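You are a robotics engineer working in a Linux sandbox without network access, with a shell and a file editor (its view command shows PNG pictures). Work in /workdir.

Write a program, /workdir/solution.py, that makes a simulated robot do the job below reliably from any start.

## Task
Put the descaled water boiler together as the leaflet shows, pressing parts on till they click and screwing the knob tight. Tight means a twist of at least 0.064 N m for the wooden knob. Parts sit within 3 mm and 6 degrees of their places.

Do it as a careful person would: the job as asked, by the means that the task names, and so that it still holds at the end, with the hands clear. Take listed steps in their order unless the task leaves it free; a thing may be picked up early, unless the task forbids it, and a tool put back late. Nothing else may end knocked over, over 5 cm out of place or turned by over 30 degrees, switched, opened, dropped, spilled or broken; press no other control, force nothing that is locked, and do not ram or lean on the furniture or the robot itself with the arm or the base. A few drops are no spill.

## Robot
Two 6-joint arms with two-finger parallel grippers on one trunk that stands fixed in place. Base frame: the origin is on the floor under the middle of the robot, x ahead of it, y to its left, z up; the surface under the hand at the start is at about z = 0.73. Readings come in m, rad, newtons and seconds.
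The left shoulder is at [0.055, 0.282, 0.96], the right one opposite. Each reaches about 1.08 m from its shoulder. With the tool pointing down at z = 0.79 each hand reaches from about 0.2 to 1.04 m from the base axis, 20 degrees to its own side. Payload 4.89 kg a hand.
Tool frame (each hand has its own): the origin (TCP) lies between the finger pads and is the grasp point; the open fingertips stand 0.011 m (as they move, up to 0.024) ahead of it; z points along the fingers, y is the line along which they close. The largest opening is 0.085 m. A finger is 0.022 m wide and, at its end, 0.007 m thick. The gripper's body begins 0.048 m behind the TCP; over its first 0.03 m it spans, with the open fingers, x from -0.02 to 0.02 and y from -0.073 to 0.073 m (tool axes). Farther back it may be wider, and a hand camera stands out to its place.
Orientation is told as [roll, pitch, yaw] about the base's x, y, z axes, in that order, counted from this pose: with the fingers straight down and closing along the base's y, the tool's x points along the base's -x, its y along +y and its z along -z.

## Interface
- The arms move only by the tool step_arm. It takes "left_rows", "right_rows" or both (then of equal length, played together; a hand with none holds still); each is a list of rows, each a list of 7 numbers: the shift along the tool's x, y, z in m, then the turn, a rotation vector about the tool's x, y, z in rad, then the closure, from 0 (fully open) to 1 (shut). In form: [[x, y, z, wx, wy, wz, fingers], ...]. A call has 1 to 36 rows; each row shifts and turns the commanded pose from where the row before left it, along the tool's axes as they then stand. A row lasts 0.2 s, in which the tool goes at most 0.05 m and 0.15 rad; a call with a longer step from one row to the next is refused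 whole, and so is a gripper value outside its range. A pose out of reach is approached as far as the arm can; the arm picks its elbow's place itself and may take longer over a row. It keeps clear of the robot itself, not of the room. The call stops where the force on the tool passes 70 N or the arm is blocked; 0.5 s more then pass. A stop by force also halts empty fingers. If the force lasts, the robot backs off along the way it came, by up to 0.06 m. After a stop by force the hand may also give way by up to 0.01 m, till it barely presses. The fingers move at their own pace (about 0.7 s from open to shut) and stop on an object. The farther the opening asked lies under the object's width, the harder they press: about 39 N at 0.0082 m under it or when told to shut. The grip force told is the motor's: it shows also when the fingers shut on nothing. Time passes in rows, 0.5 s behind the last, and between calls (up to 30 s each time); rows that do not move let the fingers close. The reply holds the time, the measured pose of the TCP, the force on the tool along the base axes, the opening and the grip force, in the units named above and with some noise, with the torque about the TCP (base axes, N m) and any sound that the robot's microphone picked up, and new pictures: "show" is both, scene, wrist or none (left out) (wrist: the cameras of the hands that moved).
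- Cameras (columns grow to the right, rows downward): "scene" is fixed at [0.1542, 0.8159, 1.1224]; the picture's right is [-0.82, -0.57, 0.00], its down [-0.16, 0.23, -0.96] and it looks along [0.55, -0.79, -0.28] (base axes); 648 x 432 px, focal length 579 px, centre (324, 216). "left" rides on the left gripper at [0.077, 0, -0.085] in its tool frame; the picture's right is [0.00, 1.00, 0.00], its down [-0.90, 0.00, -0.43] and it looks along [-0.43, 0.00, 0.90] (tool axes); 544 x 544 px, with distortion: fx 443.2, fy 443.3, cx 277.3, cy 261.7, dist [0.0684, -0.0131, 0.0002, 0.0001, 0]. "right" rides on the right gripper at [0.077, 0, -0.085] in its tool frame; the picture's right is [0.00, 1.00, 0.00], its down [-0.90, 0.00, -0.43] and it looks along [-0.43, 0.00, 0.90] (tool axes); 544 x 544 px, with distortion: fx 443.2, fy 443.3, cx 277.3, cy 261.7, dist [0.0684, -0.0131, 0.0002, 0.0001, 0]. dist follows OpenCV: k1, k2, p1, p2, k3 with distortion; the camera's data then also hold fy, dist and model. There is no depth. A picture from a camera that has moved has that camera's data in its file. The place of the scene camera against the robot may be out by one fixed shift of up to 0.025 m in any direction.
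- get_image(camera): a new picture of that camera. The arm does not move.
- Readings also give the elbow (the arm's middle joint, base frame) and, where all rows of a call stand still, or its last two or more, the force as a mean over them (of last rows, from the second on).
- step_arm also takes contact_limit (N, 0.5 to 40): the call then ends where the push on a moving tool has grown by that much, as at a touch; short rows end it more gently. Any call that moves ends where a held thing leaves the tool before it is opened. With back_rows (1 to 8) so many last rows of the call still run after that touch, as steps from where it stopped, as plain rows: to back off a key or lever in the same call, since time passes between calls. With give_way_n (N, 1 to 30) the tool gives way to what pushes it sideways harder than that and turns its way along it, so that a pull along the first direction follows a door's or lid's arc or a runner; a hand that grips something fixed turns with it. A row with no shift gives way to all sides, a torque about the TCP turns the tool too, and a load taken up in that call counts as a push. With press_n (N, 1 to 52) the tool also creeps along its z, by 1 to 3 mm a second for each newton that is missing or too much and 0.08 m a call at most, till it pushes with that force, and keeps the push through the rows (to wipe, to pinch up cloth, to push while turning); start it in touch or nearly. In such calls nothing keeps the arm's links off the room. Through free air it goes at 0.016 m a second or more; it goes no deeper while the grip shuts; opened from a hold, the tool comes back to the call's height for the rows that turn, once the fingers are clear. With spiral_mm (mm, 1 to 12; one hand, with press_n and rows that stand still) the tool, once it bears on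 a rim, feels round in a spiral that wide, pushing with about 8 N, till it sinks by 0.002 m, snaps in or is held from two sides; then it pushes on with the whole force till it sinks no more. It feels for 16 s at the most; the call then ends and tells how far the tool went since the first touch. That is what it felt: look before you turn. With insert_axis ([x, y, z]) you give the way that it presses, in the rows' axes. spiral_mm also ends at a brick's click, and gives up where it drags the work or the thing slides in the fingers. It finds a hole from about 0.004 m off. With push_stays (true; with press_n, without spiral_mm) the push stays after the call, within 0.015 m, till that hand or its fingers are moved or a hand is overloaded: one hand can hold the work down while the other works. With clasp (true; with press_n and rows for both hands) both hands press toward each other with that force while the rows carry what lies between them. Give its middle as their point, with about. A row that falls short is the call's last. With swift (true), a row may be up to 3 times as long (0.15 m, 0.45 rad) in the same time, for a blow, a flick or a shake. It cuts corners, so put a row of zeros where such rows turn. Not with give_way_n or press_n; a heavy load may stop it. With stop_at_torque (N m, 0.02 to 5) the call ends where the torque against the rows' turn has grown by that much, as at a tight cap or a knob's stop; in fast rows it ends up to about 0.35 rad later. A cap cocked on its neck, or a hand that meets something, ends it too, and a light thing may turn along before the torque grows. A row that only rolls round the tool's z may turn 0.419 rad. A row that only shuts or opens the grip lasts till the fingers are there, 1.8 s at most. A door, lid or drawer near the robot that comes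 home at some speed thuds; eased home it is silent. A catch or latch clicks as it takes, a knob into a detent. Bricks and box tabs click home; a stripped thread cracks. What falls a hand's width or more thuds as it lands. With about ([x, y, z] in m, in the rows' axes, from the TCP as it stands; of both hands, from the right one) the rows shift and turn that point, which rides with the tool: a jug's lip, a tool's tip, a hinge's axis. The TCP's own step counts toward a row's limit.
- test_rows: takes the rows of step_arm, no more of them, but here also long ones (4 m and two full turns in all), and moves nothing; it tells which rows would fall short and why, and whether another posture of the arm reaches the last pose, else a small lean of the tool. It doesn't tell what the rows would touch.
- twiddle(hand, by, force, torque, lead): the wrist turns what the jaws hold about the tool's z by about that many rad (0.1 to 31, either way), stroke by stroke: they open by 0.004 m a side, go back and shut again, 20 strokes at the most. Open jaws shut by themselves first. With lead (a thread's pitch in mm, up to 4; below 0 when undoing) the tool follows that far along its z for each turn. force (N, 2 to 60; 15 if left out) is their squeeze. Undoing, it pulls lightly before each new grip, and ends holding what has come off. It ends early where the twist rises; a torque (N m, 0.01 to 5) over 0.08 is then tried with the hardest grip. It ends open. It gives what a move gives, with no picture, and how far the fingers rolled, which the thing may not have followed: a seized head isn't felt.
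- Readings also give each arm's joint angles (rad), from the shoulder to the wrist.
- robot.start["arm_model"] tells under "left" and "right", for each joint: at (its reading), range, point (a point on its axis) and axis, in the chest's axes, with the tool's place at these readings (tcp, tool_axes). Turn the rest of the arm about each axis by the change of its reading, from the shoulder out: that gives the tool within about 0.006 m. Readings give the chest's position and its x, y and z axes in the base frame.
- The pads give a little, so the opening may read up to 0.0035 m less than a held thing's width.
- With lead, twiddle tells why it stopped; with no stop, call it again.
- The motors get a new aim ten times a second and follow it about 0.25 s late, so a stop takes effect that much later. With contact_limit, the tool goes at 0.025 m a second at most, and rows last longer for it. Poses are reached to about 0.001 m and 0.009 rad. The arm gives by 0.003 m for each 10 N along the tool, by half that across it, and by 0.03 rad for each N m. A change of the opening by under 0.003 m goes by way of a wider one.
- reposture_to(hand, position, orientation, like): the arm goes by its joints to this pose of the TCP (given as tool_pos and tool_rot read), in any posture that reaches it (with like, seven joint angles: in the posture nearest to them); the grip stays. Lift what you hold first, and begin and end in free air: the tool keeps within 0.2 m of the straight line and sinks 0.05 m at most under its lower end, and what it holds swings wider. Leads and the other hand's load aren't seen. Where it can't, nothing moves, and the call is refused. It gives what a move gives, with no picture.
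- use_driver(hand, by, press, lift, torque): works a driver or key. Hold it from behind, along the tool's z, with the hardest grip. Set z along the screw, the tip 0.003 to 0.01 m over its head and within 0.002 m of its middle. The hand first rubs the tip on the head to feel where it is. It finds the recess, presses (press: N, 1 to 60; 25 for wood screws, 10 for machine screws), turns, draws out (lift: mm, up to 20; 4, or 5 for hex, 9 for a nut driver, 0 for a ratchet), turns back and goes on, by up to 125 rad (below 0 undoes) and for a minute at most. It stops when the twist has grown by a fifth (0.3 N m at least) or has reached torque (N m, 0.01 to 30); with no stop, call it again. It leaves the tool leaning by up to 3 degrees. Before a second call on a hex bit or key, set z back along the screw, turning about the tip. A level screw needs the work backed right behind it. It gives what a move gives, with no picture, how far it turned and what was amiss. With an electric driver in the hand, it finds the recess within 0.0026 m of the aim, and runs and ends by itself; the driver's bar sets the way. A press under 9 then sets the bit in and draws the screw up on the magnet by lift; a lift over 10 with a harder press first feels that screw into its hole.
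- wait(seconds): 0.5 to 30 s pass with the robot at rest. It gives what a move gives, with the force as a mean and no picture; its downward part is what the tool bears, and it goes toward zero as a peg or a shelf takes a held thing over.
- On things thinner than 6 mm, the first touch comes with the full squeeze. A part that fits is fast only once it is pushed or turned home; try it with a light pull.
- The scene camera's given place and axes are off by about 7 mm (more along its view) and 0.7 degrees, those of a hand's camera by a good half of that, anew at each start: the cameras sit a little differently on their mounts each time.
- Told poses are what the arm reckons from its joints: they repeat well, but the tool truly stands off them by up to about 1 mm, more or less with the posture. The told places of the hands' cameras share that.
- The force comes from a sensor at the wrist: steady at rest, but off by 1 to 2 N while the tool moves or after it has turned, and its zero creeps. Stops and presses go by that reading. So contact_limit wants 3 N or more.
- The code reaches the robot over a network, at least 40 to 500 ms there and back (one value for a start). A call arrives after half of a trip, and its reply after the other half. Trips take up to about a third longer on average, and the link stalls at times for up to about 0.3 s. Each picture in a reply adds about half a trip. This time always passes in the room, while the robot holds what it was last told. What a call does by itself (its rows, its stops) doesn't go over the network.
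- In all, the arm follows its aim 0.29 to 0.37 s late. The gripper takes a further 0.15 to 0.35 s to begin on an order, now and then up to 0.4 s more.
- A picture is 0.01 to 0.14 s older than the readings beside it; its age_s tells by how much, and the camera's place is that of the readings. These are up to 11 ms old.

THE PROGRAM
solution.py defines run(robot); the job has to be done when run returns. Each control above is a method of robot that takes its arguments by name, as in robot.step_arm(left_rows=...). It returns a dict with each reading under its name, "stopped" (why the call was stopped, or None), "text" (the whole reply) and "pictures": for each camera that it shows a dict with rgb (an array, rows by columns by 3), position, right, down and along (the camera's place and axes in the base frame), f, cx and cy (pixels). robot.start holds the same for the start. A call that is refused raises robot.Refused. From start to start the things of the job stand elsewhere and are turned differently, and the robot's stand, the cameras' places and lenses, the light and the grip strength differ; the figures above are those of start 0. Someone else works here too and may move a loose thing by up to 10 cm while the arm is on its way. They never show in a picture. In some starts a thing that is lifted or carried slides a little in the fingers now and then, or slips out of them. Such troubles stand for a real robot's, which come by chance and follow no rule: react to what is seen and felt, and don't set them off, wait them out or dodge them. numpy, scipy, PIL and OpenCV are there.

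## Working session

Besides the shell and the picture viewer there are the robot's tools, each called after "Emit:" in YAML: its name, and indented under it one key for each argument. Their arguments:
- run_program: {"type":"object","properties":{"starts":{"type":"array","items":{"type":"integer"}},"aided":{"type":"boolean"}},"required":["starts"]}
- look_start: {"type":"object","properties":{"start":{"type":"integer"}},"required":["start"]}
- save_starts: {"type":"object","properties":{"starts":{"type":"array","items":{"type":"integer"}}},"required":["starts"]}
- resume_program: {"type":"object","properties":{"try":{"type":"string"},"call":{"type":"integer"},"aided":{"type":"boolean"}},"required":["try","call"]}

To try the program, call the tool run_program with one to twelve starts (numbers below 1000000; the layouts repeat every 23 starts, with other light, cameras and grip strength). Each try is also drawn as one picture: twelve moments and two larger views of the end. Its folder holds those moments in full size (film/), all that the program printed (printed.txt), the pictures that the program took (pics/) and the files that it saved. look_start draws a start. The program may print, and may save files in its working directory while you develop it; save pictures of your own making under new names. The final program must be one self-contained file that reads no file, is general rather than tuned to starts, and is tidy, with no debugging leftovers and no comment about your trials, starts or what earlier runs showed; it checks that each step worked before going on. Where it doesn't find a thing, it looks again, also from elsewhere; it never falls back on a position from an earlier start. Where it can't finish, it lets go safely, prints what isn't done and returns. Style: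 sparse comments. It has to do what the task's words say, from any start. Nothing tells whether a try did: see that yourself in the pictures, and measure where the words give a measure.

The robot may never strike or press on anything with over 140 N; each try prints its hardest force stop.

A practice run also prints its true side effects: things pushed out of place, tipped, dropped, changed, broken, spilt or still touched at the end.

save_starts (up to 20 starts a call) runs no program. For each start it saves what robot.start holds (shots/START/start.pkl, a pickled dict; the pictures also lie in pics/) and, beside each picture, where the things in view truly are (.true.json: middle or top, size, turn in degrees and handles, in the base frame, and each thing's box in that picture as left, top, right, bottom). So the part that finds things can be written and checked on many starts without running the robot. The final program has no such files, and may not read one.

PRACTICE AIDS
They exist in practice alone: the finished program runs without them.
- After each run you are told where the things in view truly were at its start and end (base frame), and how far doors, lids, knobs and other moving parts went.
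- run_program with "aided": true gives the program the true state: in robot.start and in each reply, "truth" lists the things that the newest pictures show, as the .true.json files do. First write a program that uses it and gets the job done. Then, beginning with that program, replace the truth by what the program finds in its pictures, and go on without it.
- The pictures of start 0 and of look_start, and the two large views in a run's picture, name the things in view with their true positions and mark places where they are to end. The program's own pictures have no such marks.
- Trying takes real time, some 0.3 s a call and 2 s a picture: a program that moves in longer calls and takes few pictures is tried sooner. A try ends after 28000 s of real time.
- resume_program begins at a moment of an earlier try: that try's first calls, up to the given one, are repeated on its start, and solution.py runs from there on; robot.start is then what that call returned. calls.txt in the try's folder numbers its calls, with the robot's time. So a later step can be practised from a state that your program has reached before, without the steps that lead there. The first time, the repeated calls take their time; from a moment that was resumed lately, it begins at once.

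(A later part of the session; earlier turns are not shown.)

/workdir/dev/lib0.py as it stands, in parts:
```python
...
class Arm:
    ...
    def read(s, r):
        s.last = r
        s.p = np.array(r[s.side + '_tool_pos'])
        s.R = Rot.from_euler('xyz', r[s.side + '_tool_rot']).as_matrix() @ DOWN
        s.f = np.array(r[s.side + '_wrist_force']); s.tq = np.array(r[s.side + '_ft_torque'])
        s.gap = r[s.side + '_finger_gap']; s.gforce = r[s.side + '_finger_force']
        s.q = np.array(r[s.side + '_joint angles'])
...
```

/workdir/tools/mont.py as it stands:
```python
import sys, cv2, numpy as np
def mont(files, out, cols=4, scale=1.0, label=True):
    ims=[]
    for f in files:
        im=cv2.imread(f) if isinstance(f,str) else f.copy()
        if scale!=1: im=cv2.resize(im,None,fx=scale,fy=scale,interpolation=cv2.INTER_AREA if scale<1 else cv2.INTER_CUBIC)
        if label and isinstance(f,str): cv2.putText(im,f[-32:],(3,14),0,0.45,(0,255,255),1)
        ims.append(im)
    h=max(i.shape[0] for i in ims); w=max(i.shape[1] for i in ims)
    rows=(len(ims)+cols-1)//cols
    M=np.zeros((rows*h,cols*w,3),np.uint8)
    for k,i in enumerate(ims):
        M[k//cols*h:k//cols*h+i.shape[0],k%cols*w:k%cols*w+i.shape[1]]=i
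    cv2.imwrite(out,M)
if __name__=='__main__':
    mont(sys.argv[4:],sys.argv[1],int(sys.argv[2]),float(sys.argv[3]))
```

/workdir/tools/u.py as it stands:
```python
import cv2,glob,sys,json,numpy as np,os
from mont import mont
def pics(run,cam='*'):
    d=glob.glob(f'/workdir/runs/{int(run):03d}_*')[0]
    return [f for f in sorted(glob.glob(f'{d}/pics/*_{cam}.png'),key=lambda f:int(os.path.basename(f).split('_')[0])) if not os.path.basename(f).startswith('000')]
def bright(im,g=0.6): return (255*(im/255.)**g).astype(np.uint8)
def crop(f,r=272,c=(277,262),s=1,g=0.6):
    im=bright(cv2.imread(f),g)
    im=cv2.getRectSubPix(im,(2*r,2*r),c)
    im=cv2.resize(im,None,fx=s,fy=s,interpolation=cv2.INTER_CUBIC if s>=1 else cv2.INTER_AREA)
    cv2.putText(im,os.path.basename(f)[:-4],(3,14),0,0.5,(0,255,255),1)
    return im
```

View /workdir/v/a.png

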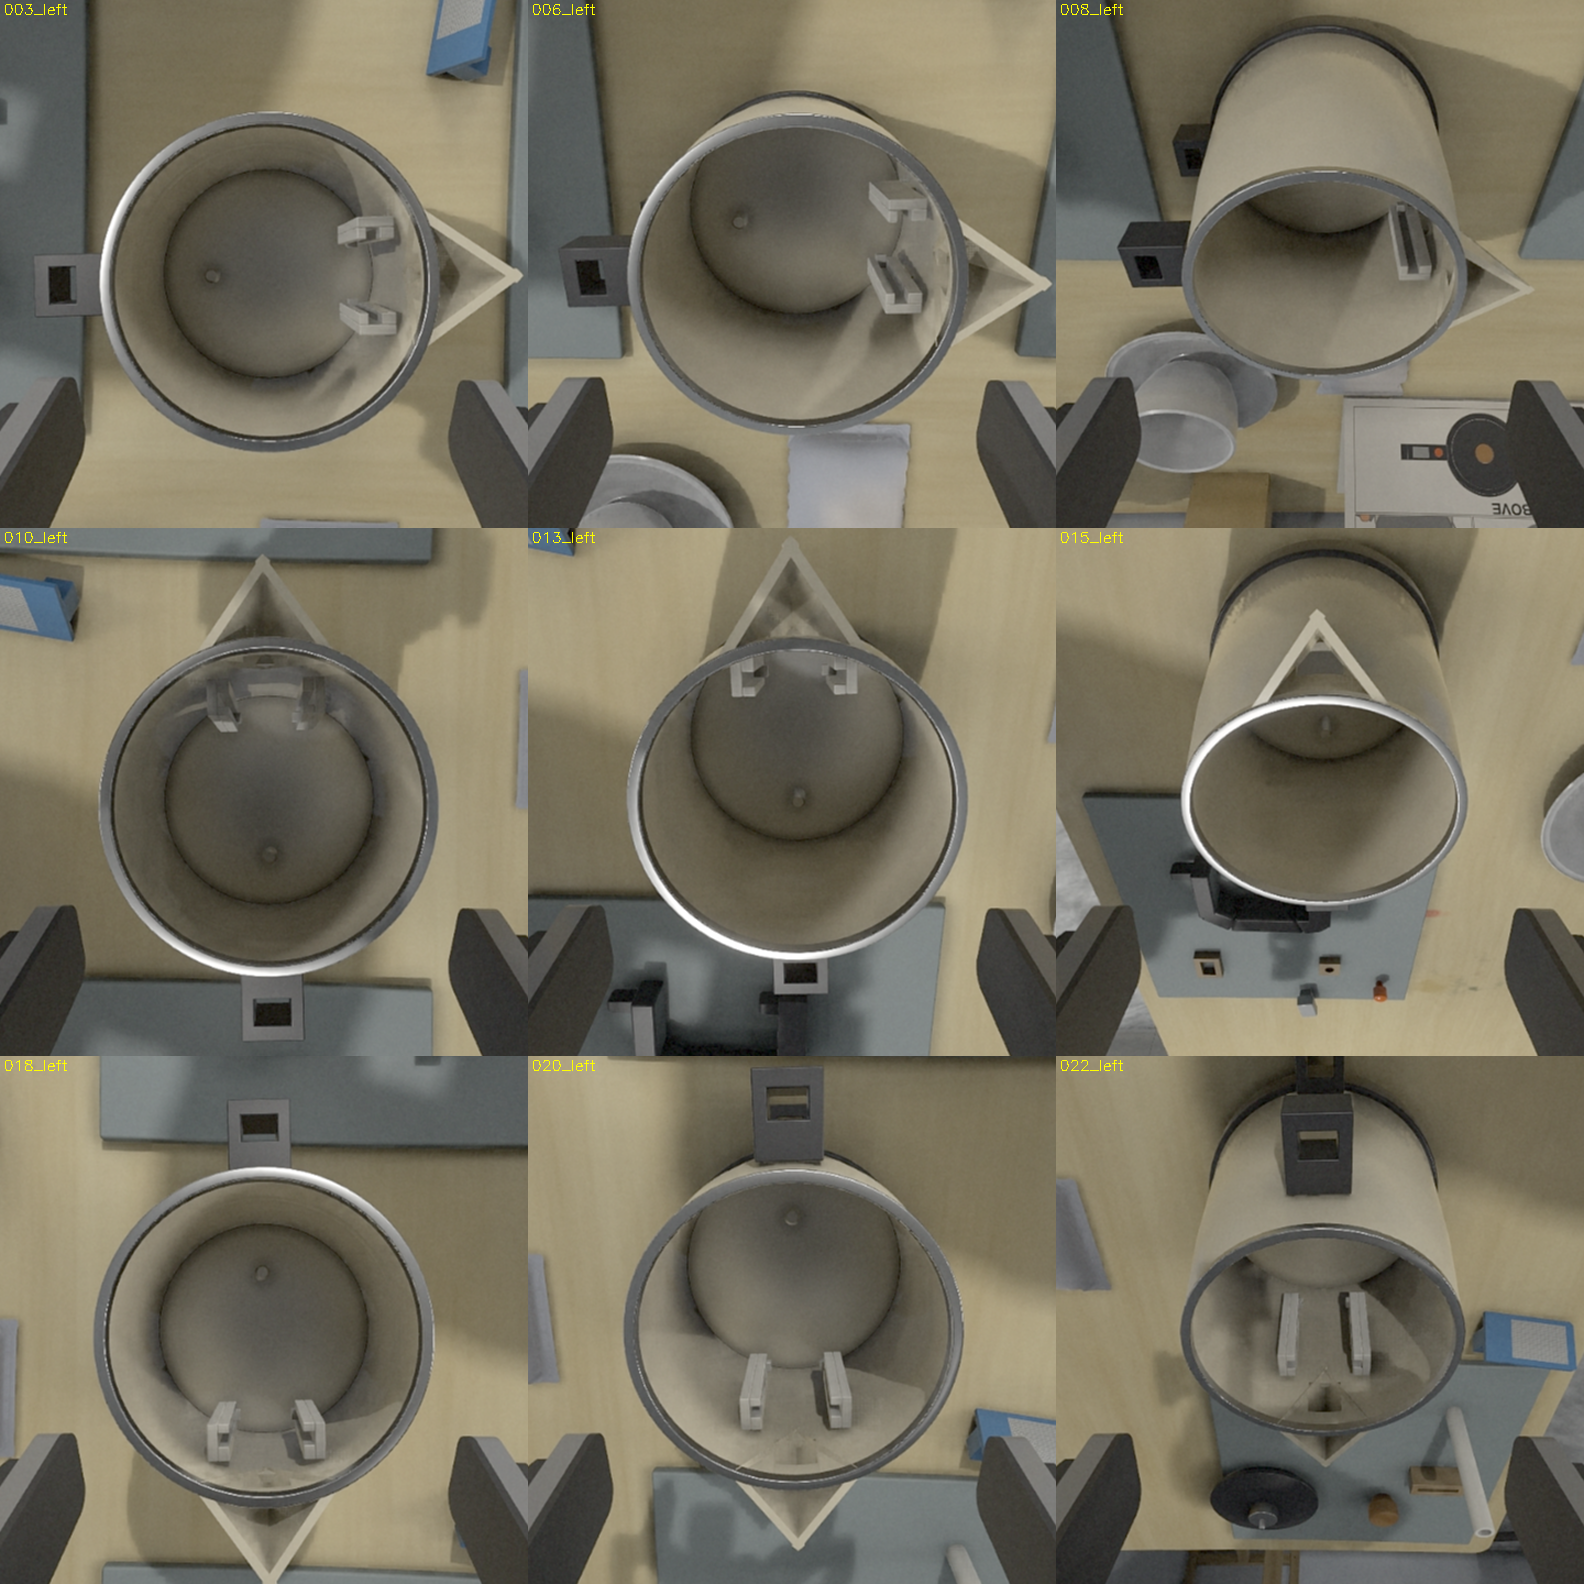

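View /workdir/v/b.png

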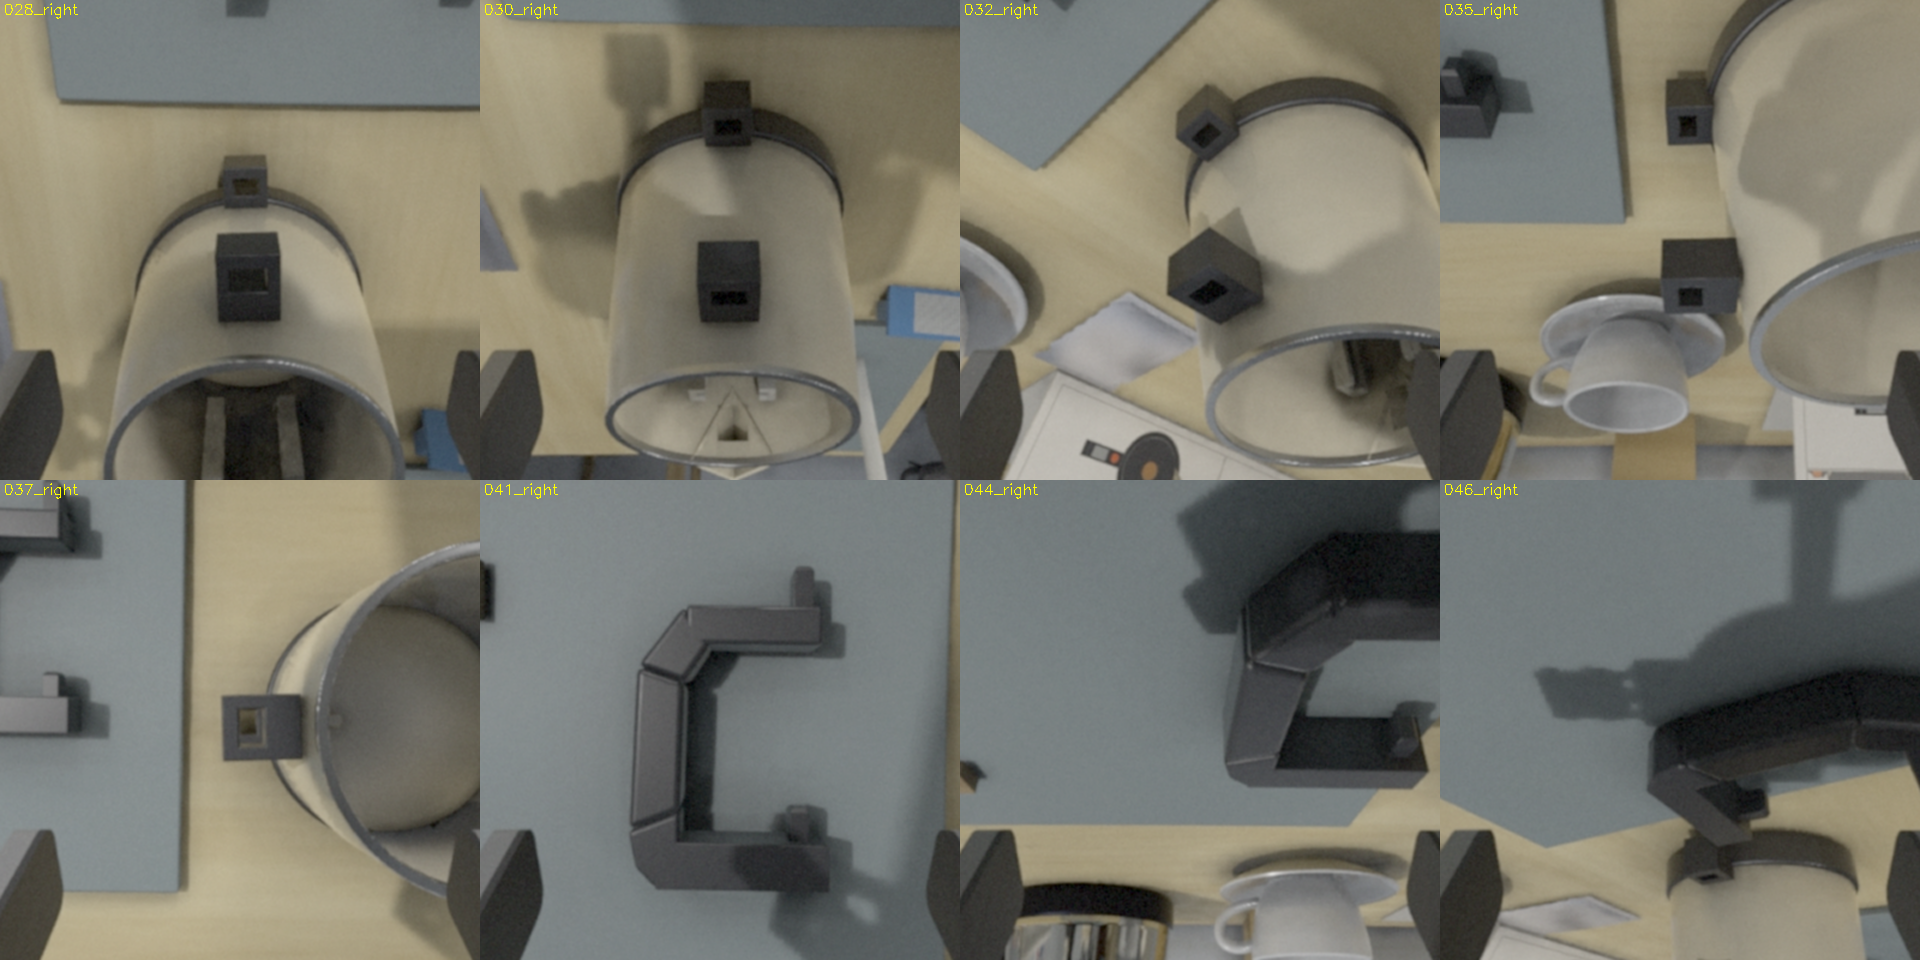

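```bash
cd /workdir/tools; python3 - <<'E'
from u import *
fs=pics(4)
mont([crop(f,70,s=2.6) for f in fs[17:23]]+[crop(f,160,s=1.14) for f in fs[23:26]]+[crop(f,70,s=2.6) for f in fs[26:30]]+[crop(fs[30],160,s=1.14)],'../v/a.png',5)
mont([crop(f,110,c=(290,262),s=2.1) for f in fs[31:]],'../v/b.png',4)
E
```

```text
(no output)
```

View /workdir/v/a.png

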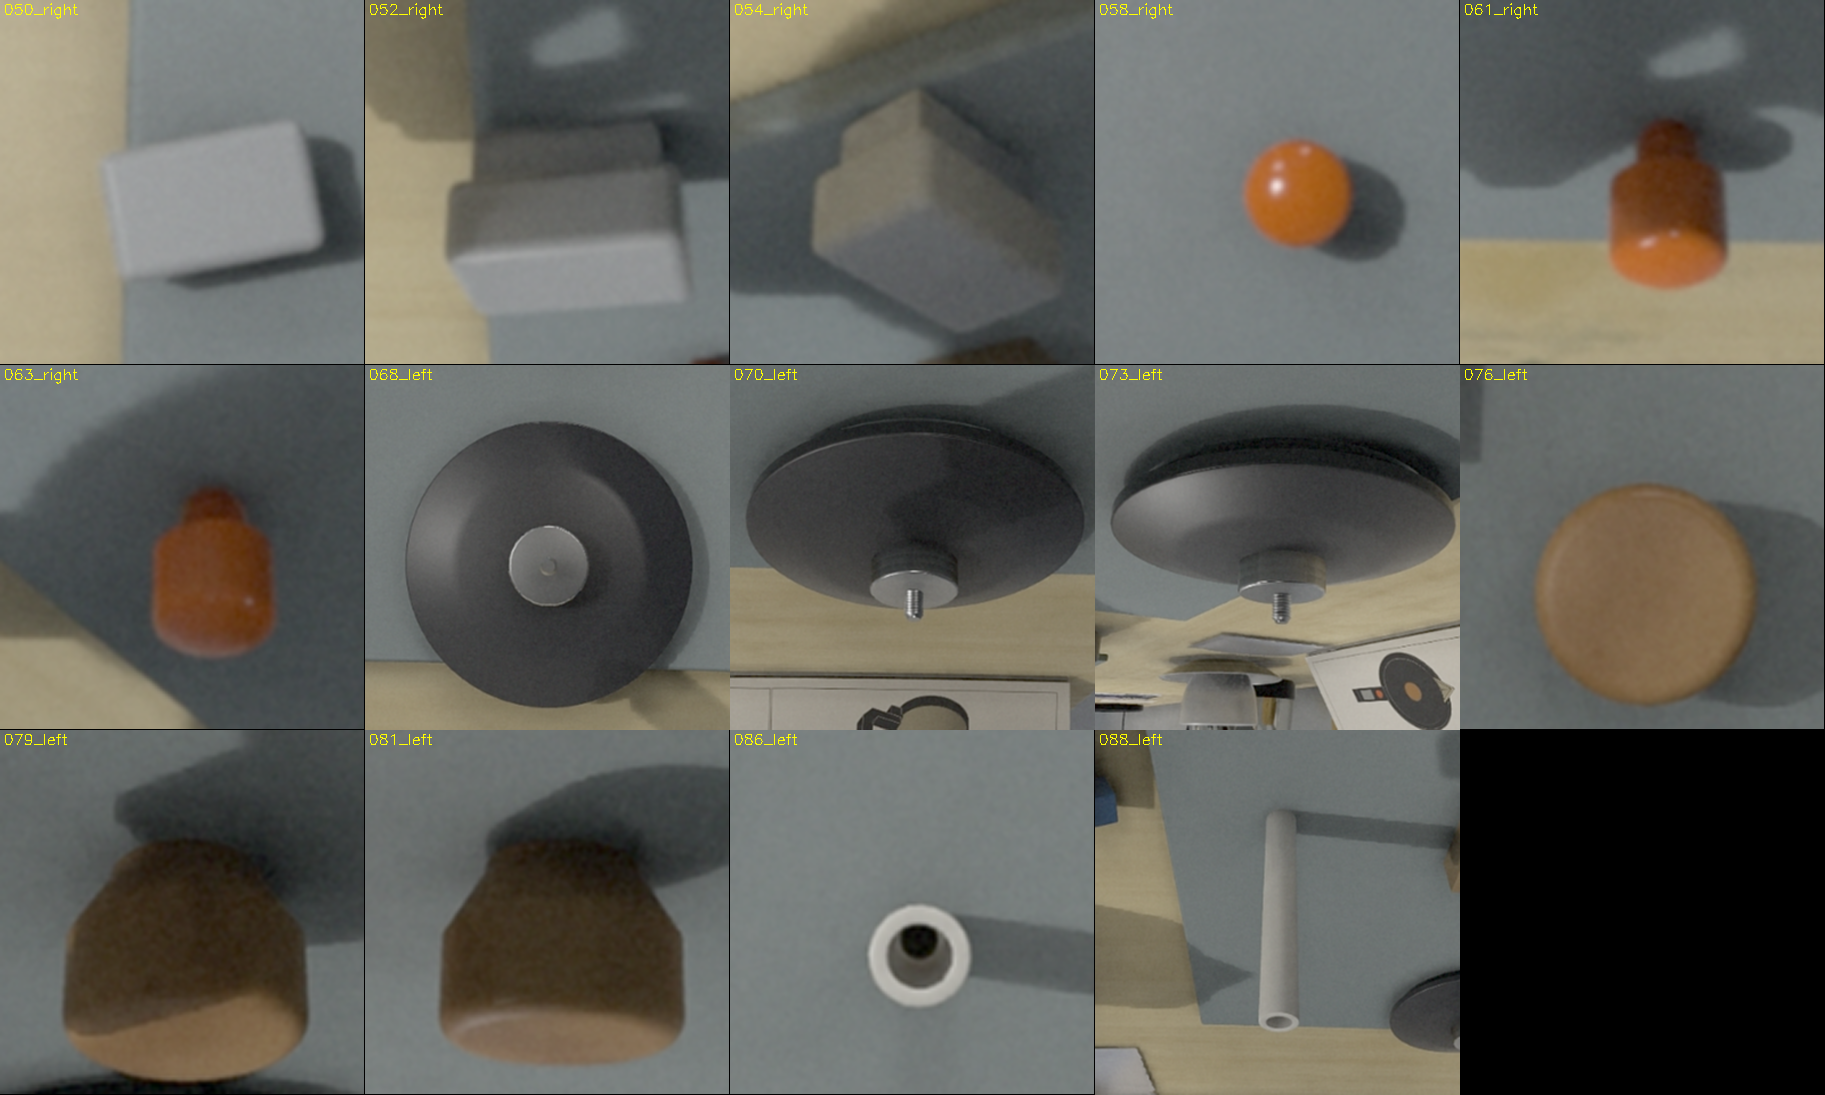

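View /workdir/v/b.png

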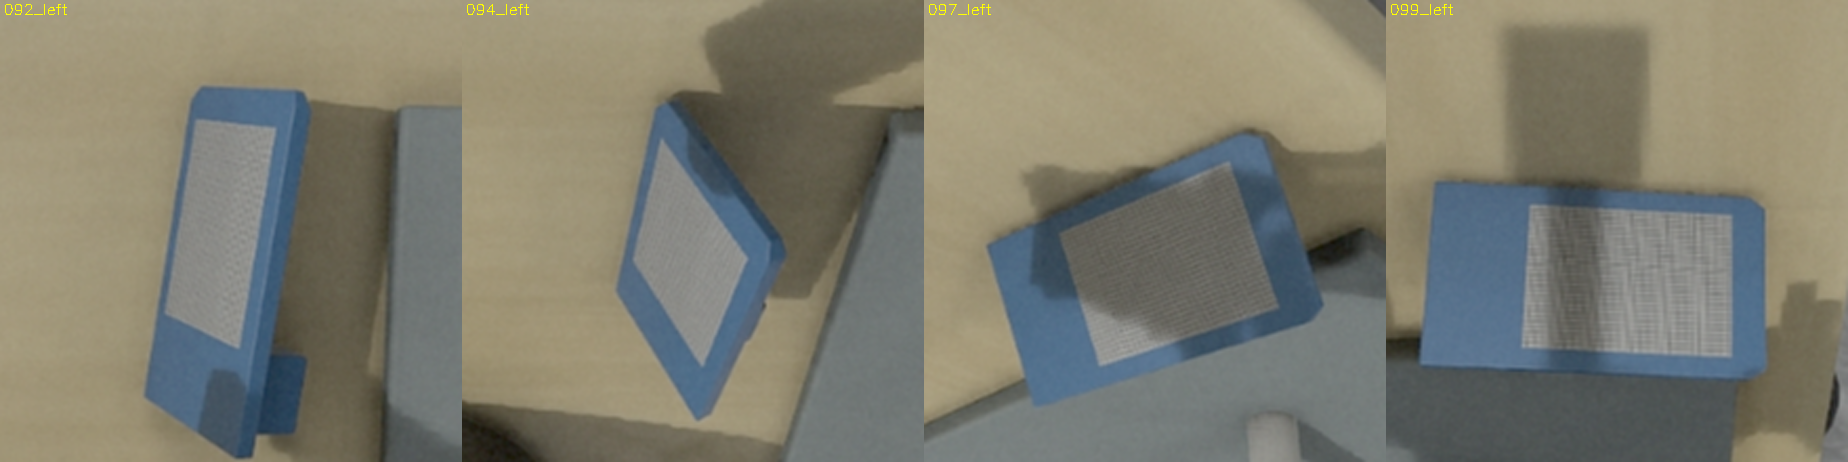

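```bash
cd /workdir; python3 - <<'E'
import json,pickle,numpy as np
from scipy.spatial.transform import Rotation as Rot
np.set_printoptions(precision=4,suppress=True,linewidth=200)
for i in list(range(0,12))+[23,24,25]:
    s=pickle.load(open(f'shots/{i}/start.pkl','rb'))
    for h in ('left','right'):
        c=s['pictures'][h]; R=Rot.from_euler('xyz',s[h+'_tool_rot']).as_matrix()@np.diag([-1,1,-1.])
        print(i,h[0],np.array(s[h+'_tool_pos']),np.array(s[h+'_tool_rot']).round(2),R.T@(c['position']-s[h+'_tool_pos']),R.T@c['along'],c['f'],c['cx'],c['cy'],c.get('dist',[0,0])[:2],c['rgb'].shape[:2],c.get('model'))
    print('   chest',s['chest position'],s['arm_model']['left']['point'][0],s['pictures']['scene']['position'],s['pictures']['scene']['rgb'].shape)
for i in range(23):
    t={}
    for c in ('scene','left','right'):
        t.update({x['name']:x for x in json.load(open(f'shots/{i}/pics/000_{c}.true.json'))['things']})
    b=np.array(t['water boiler body']['centre'])
    print(i,' '.join(f"{n[-8:]}({x['centre'][0]-b[0]:.2f},{x['centre'][1]-b[1]:.2f})" for n,x in t.items() if n not in ('water boiler body','scale filter','steam tube','water boiler handle','switch cover','lamp lens','water boiler lid','wooden knob')))
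E
```

```text
0 l [0.6658 0.2633 1.0455] [ 0. -0.  0.] [ 0.0784  0.0001 -0.0836] [-0.429  -0.0015  0.9034] 443.2 277.3 261.7 [ 0.0684 -0.0131] (544, 544) radial
0 r [ 0.5988 -0.2738  1.0395] [ 0.  0. -0.] [ 0.0777  0.0004 -0.0838] [-0.4293 -0.0003  0.9031] 443.2 277.3 261.7 [ 0.0684 -0.0131] (544, 544) radial
   chest [0.0, -0.0002, 0.9602] [0.06, 0.42, 0.0] [0.1542 0.8159 1.1224] (432, 648, 3)
1 l [0.5044 0.3188 1.0128] [ 0. -0. -0.] [ 0.0773 -0.0013 -0.0837] [-0.4291 -0.0013  0.9033] 443.2 277.3 261.7 [ 0.0684 -0.0131] (544, 544) radial
1 r [ 0.5293 -0.1856  1.0247] [0. 0. 0.] [ 0.0775 -0.0004 -0.0842] [-0.4302 -0.001   0.9027] 443.2 277.3 261.7 [ 0.0684 -0.0131] (544, 544) radial
   chest [0.0001, 0.0001, 0.9601] [0.06, 0.42, 0.0] [-0.0122 -1.108   1.3047] (432, 648, 3)
2 l [0.5034 0.3567 1.0001] [ 0.  0. -0.] [ 0.0784 -0.0007 -0.0834] [-0.4298  0.0016  0.903 ] 443.2 277.3 261.7 [ 0.0684 -0.0131] (544, 544) radial
2 r [ 0.5554 -0.0769  1.0841] [ 0. -0. -0.] [ 0.0773  0.0002 -0.0844] [-0.4291  0.001   0.9033] 443.2 277.3 261.7 [ 0.0684 -0.0131] (544, 544) radial
   chest [0.0, 0.0001, 0.96] [0.06, 0.42, 0.0] [-0.0747  1.008   1.3892] (432, 648, 3)
3 l [0.5558 0.3773 1.0689] [0. 0. 0.] [ 0.0769 -0.0011 -0.0837] [-0.4301  0.0009  0.9027] 443.2 277.3 261.7 [ 0.0684 -0.0131] (544, 544) radial
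3 r [ 0.5561 -0.0687  1.0984] [0. 0. 0.] [ 0.0775 -0.0005 -0.0838] [-0.4303 -0.0001  0.9027] 443.2 277.3 261.7 [ 0.0684 -0.0131] (544, 544) radial
   chest [-0.0001, -0.0, 0.9598] [0.06, 0.42, 0.0] [0.2546 1.2351 1.4353] (432, 648, 3)
4 l [0.5711 0.3414 1.0164] [-0.  0.  0.] [ 0.0764 -0.0015 -0.0835] [-0.4318  0.0016  0.9019] 443.2 277.3 261.7 [ 0.0684 -0.0131] (544, 544) radial
4 r [ 0.6367 -0.2615  1.0754] [0. 0. 0.] [ 0.0772 -0.0007 -0.0839] [-0.4316  0.0008  0.9021] 443.2 277.3 261.7 [ 0.0684 -0.0131] (544, 544) radial
   chest [0.0002, 0.0001, 0.9602] [0.06, 0.42, 0.0] [0.0845 0.7569 1.1792] (432, 648, 3)
5 l [0.534  0.1711 1.0702] [0. 0. 0.] [ 0.0756 -0.0003 -0.0839] [-0.431   0.0018  0.9024] 443.2 277.3 261.7 [ 0.0684 -0.0131] (544, 544) radial
5 r [ 0.5537 -0.3307  1.0928] [0. 0. 0.] [ 0.0764 -0.0007 -0.0842] [-0.4309  0.0012  0.9024] 443.2 277.3 261.7 [ 0.0684 -0.0131] (544, 544) radial
   chest [0.0002, -0.0001, 0.9601] [0.06, 0.42, 0.0] [ 0.1586 -0.7216  1.2392] (432, 648, 3)
6 l [0.5772 0.3096 1.0895] [0. 0. 0.] [ 0.0751 -0.0006 -0.0832] [-0.4319  0.0006  0.902 ] 443.2 277.3 261.7 [ 0.0684 -0.0131] (544, 544) radial
6 r [ 0.5329 -0.1755  1.0061] [ 0. -0. -0.] [ 0.0764 -0.0004 -0.0841] [-0.4309 -0.0008  0.9025] 443.2 277.3 261.7 [ 0.0684 -0.0131] (544, 544) radial
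   chest [0.0001, 0.0002, 0.9598] [0.06, 0.42, 0.0] [0.1918 0.6983 1.1452] (432, 648, 3)
7 l [0.6908 0.3378 1.0273] [0. 0. 0.] [ 0.0781  0.0002 -0.0836] [-0.4291 -0.0003  0.9033] 443.2 277.3 261.7 [ 0.0684 -0.0131] (544, 544) radial
7 r [ 0.5959 -0.1886  1.0538] [ 0.  0. -0.] [ 0.0771  0.0003 -0.0842] [-0.4293 -0.      0.9032] 443.2 277.3 261.7 [ 0.0684 -0.0131] (544, 544) radial
   chest [0.0001, 0.0001, 0.9599] [0.06, 0.42, 0.0] [0.4232 0.8657 1.2538] (432, 648, 3)
8 l [0.5715 0.2327 1.0215] [ 0.  0. -0.] [ 0.0771  0.001  -0.0838] [-0.4295 -0.0002  0.9031] 443.2 277.3 261.7 [ 0.0684 -0.0131] (544, 544) radial
8 r [ 0.5309 -0.1801  1.0658] [0. 0. 0.] [ 0.0766  0.0006 -0.084 ] [-0.4299 -0.0013  0.9029] 443.2 277.3 261.7 [ 0.0684 -0.0131] (544, 544) radial
   chest [0.0001, 0.0002, 0.9599] [0.06, 0.42, 0.0] [0.0557 1.0804 1.4125] (432, 648, 3)
9 l [0.5649 0.463  1.0587] [0. 0. 0.] [ 0.0751  0.0002 -0.0834] [-0.4301  0.0012  0.9027] 443.2 277.3 261.7 [ 0.0684 -0.0131] (544, 544) radial
9 r [ 0.5599 -0.0301  1.0734] [ 0.  0. -0.] [ 0.0762 -0.0005 -0.0839] [-0.4313  0.0009  0.9022] 443.2 277.3 261.7 [ 0.0684 -0.0131] (544, 544) radial
   chest [0.0001, -0.0001, 0.96] [0.06, 0.42, 0.0] [ 0.1275 -0.6128  1.2762] (432, 648, 3)
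10 l [0.5909 0.4918 1.0327] [0. 0. 0.] [ 0.0762  0.0013 -0.0839] [-0.43   -0.0006  0.9028] 443.2 277.3 261.7 [ 0.0684 -0.0131] (544, 544) radial
10 r [ 0.5472 -0.1221  1.0219] [ 0.   -0.   -0.01] [ 0.0764 -0.0002 -0.0843] [-0.4299 -0.0001  0.9029] 443.2 277.3 261.7 [ 0.0684 -0.0131] (544, 544) radial
   chest [-0.0, 0.0002, 0.96] [0.06, 0.42, 0.0] [0.2845 0.8447 1.2111] (432, 648, 3)
11 l [0.6258 0.3599 1.0871] [0. 0. 0.] [ 0.0756 -0.0007 -0.0836] [-0.4307 -0.0001  0.9025] 443.2 277.3 261.7 [ 0.0684 -0.0131] (544, 544) radial
11 r [ 0.5585 -0.0489  1.0678] [ 0.  0. -0.] [ 0.0769 -0.0004 -0.0842] [-0.4311 -0.0002  0.9023] 443.2 277.3 261.7 [ 0.0684 -0.0131] (544, 544) radial
   chest [-0.0002, 0.0, 0.9601] [0.06, 0.42, 0.0] [ 0.0602 -0.8563  1.3979] (432, 648, 3)
23 l [0.58   0.2524 1.1007] [0. 0. 0.] [ 0.075   0.0008 -0.0834] [-0.4288  0.0003  0.9034] 443.2 277.3 261.7 [ 0.0684 -0.0131] (544, 544) radial
23 r [ 0.5424 -0.1417  1.0021] [-0.  0.  0.] [ 0.0759 -0.0002 -0.0838] [-0.4301 -0.0005  0.9028] 443.2 277.3 261.7 [ 0.0684 -0.0131] (544, 544) radial
   chest [0.0001, 0.0001, 0.9599] [0.06, 0.42, 0.0] [0.2178 1.1433 1.4075] (432, 648, 3)
24 l [0.5467 0.2687 0.9979] [0. 0. 0.] [ 0.0763 -0.0009 -0.0833] [-0.4304  0.0007  0.9026] 443.2 277.3 261.7 [ 0.0684 -0.0131] (544, 544) radial
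24 r [ 0.5306 -0.1796  1.0541] [0. 0. 0.] [ 0.0772 -0.0006 -0.0841] [-0.4304  0.0008  0.9026] 443.2 277.3 261.7 [ 0.0684 -0.0131] (544, 544) radial
   chest [0.0001, -0.0001, 0.9598] [0.06, 0.42, 0.0] [0.0085 0.7118 1.272 ] (432, 648, 3)
25 l [0.5481 0.3297 1.0514] [0. 0. 0.] [ 0.0754 -0.0008 -0.0836] [-0.4304  0.      0.9027] 443.2 277.3 261.7 [ 0.0684 -0.0131] (544, 544) radial
25 r [ 0.5579 -0.0519  1.0341] [0. 0. 0.] [ 0.0765 -0.0006 -0.0839] [-0.43    0.      0.9028] 443.2 277.3 261.7 [ 0.0684 -0.0131] (544, 544) radial
   chest [0.0001, -0.0, 0.96] [0.06, 0.42, 0.0] [0.0944 0.7756 1.1406] (432, 648, 3)
0 le board(-0.04,-0.25) id board(-0.04,0.29)  leaflet(0.36,0.23) ttle lid(0.36,-0.32) cup(0.23,-0.13) r sachet(0.20,0.04) saucer(0.23,-0.11)
1 id board(-0.05,0.27) le board(-0.05,-0.27) cup(0.21,-0.15) saucer(0.21,-0.13)
2 id board(-0.06,0.28) le board(-0.08,-0.26)
3 id board(0.01,0.28) le board(-0.02,-0.27)
4 id board(0.00,0.26) le board(-0.02,-0.26) ttle lid(0.38,-0.33) cup(0.25,-0.14)
5 id board(-0.06,0.27) le board(-0.04,-0.28)
6 le board(-0.04,-0.27) id board(0.02,0.27)
7 id board(0.02,0.27) le board(0.02,-0.27)
8 id board(-0.05,0.25) le board(-0.02,-0.25)  leaflet(0.33,0.24) cup(0.22,-0.14) r sachet(0.19,0.03) saucer(0.22,-0.12)
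9 id board(-0.08,0.27) le board(-0.07,-0.28) cup(0.20,-0.14) saucer(0.20,-0.12) r sachet(0.17,0.03)
10 le board(-0.01,-0.31) id board(-0.02,0.28)
11 id board(-0.09,0.29) le board(-0.10,-0.26)
12 id board(-0.06,0.26) le board(-0.03,-0.26)
13 id board(-0.05,0.28) le board(-0.04,-0.28)
14 ttle lid(0.35,-0.33) le board(-0.03,-0.27) cup(0.22,-0.14) c kettle(0.34,-0.36) id board(0.00,0.26) saucer(0.22,-0.12) r sachet(0.19,0.03) tt spoon(0.46,-0.12)
15 le board(-0.03,-0.29) id board(-0.04,0.26)
16 le board(0.01,-0.28) id board(-0.03,0.29)
17 le board(-0.03,-0.26) id board(-0.05,0.29) cup(0.21,-0.14) saucer(0.21,-0.12)  leaflet(0.29,0.22) r sachet(0.19,0.03)
18 le board(0.00,-0.28) id board(0.01,0.27)
19 le board(-0.06,-0.27) id board(-0.06,0.29)
20 le board(-0.02,-0.28) id board(-0.01,0.25)
21 le board(-0.04,-0.27) id board(-0.05,0.26)
22 le board(-0.02,-0.30) id board(-0.03,0.25) cup(0.22,-0.18)
```

```bash
cd /workdir; mkdir -p src; cat > src/a_base.py <<'E'
"""Puts the water boiler together: filter, steam tube, handle, switch cover, lamp lens, lid, knob."""
import itertools

import cv2
import numpy as np
from scipy import ndimage
from scipy.spatial import ConvexHull, cKDTree
from scipy.spatial.transform import Rotation

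MM = 1e-3
DEG = np.pi / 180
X, Y, Z = np.eye(3)
DOWN = np.diag([-1.0, 1.0, -1.0])
TABLE = 0.73
BOARD_TOP = TABLE + 8 * MM


class Trouble(Exception):
    """A step did not work out."""


# ---------------------------------------------------------------- poses

def unit(v):
    v = np.asarray(v, float)
    return v / np.maximum(np.linalg.norm(v, axis=-1, keepdims=True), 1e-12)


def norm(v):
    return np.linalg.norm(v, axis=-1)


def wrap(a):
    return (a + np.pi) % (2 * np.pi) - np.pi


def rot(vec):
    return cv2.Rodrigues(np.asarray(vec, float))[0]


def rotvec(R):
    return Rotation.from_matrix(R[:3, :3]).as_rotvec()


def pose(p=(0, 0, 0), R=None):
    T = np.eye(4)
    T[:3, 3] = p
    if R is not None:
        T[:3, :3] = R
    return T


def inv(T):
    return pose(-T[:3, :3].T @ T[:3, 3], T[:3, :3].T)


def apply(T, pts):
    return np.asarray(pts, float) @ T[:3, :3].T + T[:3, 3]


def shifted(T, d):
    return pose(T[:3, 3] + d, T[:3, :3])


def turned(T, vec, about):
    R = rot(vec)
    return pose(R @ (T[:3, 3] - about) + about, R @ T[:3, :3])


def frame(z, y):
    z = unit(z)
    y = unit(y - z * np.dot(y, z))
    return np.column_stack([np.cross(y, z), y, z])


def swing(a, b):
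    """The shortest turn that takes direction a to b, as a rotation vector."""
    a, b = unit(a), unit(b)
    axis = np.cross(a, b)
    if norm(axis) < 1e-9 and a @ b < 0:
        return np.pi * unit(np.cross(a, X if abs(a[0]) < 0.9 else Y))
    return unit(axis) * np.arctan2(norm(axis), a @ b)


def heading(v):
    return np.arctan2(v[1], v[0])


def level(a):
    return np.array([np.cos(a), np.sin(a), 0.0])
E
cat > tools/ba.py <<'E'
from u import *
exec(open('/workdir/src/a_base.py').read())
from scipy.optimize import least_squares
np.set_printoptions(precision=4,suppress=True,linewidth=200)
def load(f):
    j=json.load(open(f[:-4]+'.json'))
    R=np.column_stack([j['right'],j['down'],j['along']]); u,_,v=np.linalg.svd(R)
    return dict(T=pose(j['position'],u@v),K=np.array([[j['f'],0,j['cx']],[0,j['fy'],j['cy']],[0,0,1]]),d=np.array(j['dist']),im=cv2.imread(f),f=f)
def ba(fs,nx=9):
    V=[load(f) for f in fs]; sift=cv2.SIFT_create(contrastThreshold=0.02,enable_precise_upscale=True)
    for v in V:
        k,d=sift.detectAndCompute(bright(cv2.cvtColor(v['im'],6)),None)
        v['n']=cv2.undistortPoints(np.float64([p.pt for p in k]).reshape(-1,1,2),v['K'],v['d'])[:,0]; v['des']=d
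    M=[]
    for i,j in itertools.combinations(range(len(V)),2):
        for a,b in cv2.BFMatcher().knnMatch(V[i]['des'],V[j]['des'],2):
            if a.distance<0.7*b.distance: M.append([i,j,*V[i]['n'][a.queryIdx],*V[j]['n'][a.trainIdx]])
    M=np.array(M); I,J=M[:,0].astype(int),M[:,1].astype(int); Ts=np.array([v['T'] for v in V])
    def res(x):
        x=np.r_[x,np.zeros(10-len(x))]
        T=Ts@pose(x[:3]*MM,rot(x[3:6]*DEG))
        def ray(n,I):
            n=(n-x[7:9]/443)/(1+x[6]/100); n=n*(1-x[9]/100*(n**2).sum(1,keepdims=True))
            return unit(np.einsum('nij,nj->ni',T[I,:3,:3],np.c_[n,np.ones(len(n))]))
        a,b=ray(M[:,2:4],I),ray(M[:,4:6],J); t=unit(T[I,:3,3]-T[J,:3,3])
        return 443*(np.cross(a,b)*t).sum(1)/np.sqrt(norm(np.cross(t,a))**2+norm(np.cross(t,b))**2)
    ok=abs(res(np.zeros(6)))<25
    for n in (6,7,9,10):
        x=np.zeros(n)
        for s in (5,2,0.7,0.4): 
            r=least_squares(lambda x:res(x)[ok],x,loss='cauchy',f_scale=s); x=r.x
        print(n,x,ok.sum(),np.median(abs(res(x)[ok])),(abs(res(x))<0.5).sum(), np.sqrt(np.diag(np.linalg.pinv(r.jac.T@r.jac)))*0.4)
if __name__=='__main__':
    ba(pics(3,'left')+pics(4,'left'))
    ba(pics(4,'left'))
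    ba(pics(4,'right'))
E
cd tools; python3 ba.py
```

```text
6 [-0.4684 -4.6409  6.1408  0.2527 -0.2714 -0.249 ] 4717 0.36256581222666556 2800 [0.0525 0.1069 0.1095 0.0069 0.0068 0.0041]
7 [-0.4696 -4.6203  6.3472  0.2594 -0.2718 -0.2494 -0.0886] 4717 0.3612896760794387 2811 [0.052  0.1072 0.1465 0.0076 0.0068 0.0041 0.0436]
9 [-0.4852 -4.5755  6.338   0.1691 -0.3885 -0.2464 -0.0621 -1.0385  0.7809] 4717 0.34877468437475184 2824 [0.0525 0.1099 0.1435 0.0245 0.0207 0.0041 0.0445 0.1761 0.2027]
10 [-0.4766 -4.5862  6.4231  0.1965 -0.3892 -0.2474  0.004  -1.0436  0.5715 -0.3922] 4717 0.3451018262843671 2841 [0.0526 0.1122 0.1438 0.0254 0.0207 0.004  0.0473 0.1756 0.209  0.0959]
6 [-0.0467 -4.9061  3.7672  0.143  -0.3647 -0.2886] 891 1.5081997603936328 334 [0.0721 0.1679 0.3744 0.0301 0.0182 0.0292]
7 [-0.0341 -5.5391 -1.3804  0.0184 -0.3646 -0.2883  0.9227] 891 1.6054202497175158 328 [0.0728 0.1995 0.9062 0.0402 0.0181 0.0324 0.1902]
9 [-0.0552 -5.5871 -1.2865 -0.0225 -0.4307 -0.2653  0.9464 -0.6308  0.2573] 891 1.572576236409864 330 [0.0896 0.2122 0.8566 0.0916 0.0709 0.0385 0.1958 0.6568 0.8509]
10 [-0.0568 -4.491   4.3093  0.0503 -0.37   -0.3037 -0.0988 -0.0858  1.637  -0.0903] 891 1.5133711020190894 332 [0.0731 0.2569 0.8786 0.0912 0.0703 0.0391 0.2557 0.6399 0.9213 0.3103]
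6 [ 0.2825 -2.4494 10.5486  0.2832 -0.5248  0.2123] 522 1.8195821299199948 133 [0.2609 0.2534 0.2731 0.0535 0.0479 0.0404]
7 [  5.7144 -14.3308  -0.4232  -1.321   -1.7368   0.7811   8.0524] 522 2.220328042088573 125 [0.2639 0.2833 0.5529 0.0765 0.0496 0.0761 0.22  ]
9 [  4.65   -12.9589  -1.8443  -4.8507  -2.824    0.6641  11.1927 -12.6712  33.4925] 522 2.042191900012659 120 [0.2456 0.2722 0.5377 0.3674 0.2814 0.0841 0.255  2.7983 3.4173]
10 [  3.5289 -12.1354   0.6063  -5.9948  -1.7048   0.3399   8.6141  -4.871   44.2476   6.6334] 522 2.0487587573301895 129 [0.1863 0.2243 0.5006 0.3064 0.2391 0.0876 0.3011 2.4204 2.6588 1.3154]
```

```bash
cd /workdir/tools; cat > ortho.py <<'E'
from ba import *
XL=pose(np.array([-0.47,-4.64,6.1])*MM,rot(np.array([0.2527,-0.2714,-0.249])*DEG))
def proj(v,P,Xc):
    q=apply(inv(v['T']@Xc),P.reshape(-1,3))
    return cv2.projectPoints(q,np.zeros(3),np.zeros(3),v['K'],v['d'])[0].reshape(P.shape[:-1]+(2,))
def ortho(v,Xc,o,a,b,ra,rb,s=10,grid=5,g=0.6):
    A,B=np.meshgrid(np.arange(ra[0],ra[1],1/s),np.arange(rb[1],rb[0],-1/s))
    P=np.array(o)+A[...,None]*MM*np.array(a)+B[...,None]*MM*np.array(b)
    uv=proj(v,P,Xc).astype(np.float32)
    im=cv2.remap(bright(v['im'],g),uv[...,0],uv[...,1],cv2.INTER_CUBIC)
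    im=cv2.normalize(im,None,0,255,cv2.NORM_MINMAX)
    for x in range(int(np.ceil(ra[0]/grid))*grid,ra[1],grid):
        for y in range(int(np.ceil(rb[0]/grid))*grid,rb[1],grid):
            cv2.drawMarker(im,(round((x-ra[0])*s),round((rb[1]-y)*s)),(0,0,255),0,4 if (x%(2*grid) or y%(2*grid)) else 8)
        if x%(2*grid)==0: cv2.putText(im,str(x),(round((x-ra[0])*s)-8,12),0,0.4,(0,255,0))
    for y in range(int(np.ceil(rb[0]/grid))*grid,rb[1],grid):
        if y%(2*grid)==0: cv2.putText(im,str(y),(0,round((rb[1]-y)*s)+4),0,0.4,(0,255,0))
    return im
E
python3 - <<'E'
from ortho import *
V={os.path.basename(f)[:3]:load(f) for f in pics(4)}
ax,ay=level(-88*DEG),level(2*DEG); o=np.array([0.633,0.0145,0.73])
ims=[ortho(V['003'],XL,o+0.14*Z,ax,ay,(-85,65),(-60,60),s=5),
ortho(V['018'],XL,o+0.115*Z,ax,ay,(50,95),(-25,25),s=12),
ortho(V['022'],XL,o+0.115*Z,ax,ay,(50,95),(-25,25),s=12),
ortho(V['018'],XL,o+0.115*Z,ax,ay,(-55,-10),(-25,25),s=12),
ortho(V['022'],XL,o+0.115*Z,ax,ay,(-55,-10),(-25,25),s=12),
ortho(V['008'],XL,o+0.015*ay,ax,Z,(-60,-10),(50,130),s=7.5)]
mont(ims,'../v/a.png',3)
E
```

```text
(no output)
```

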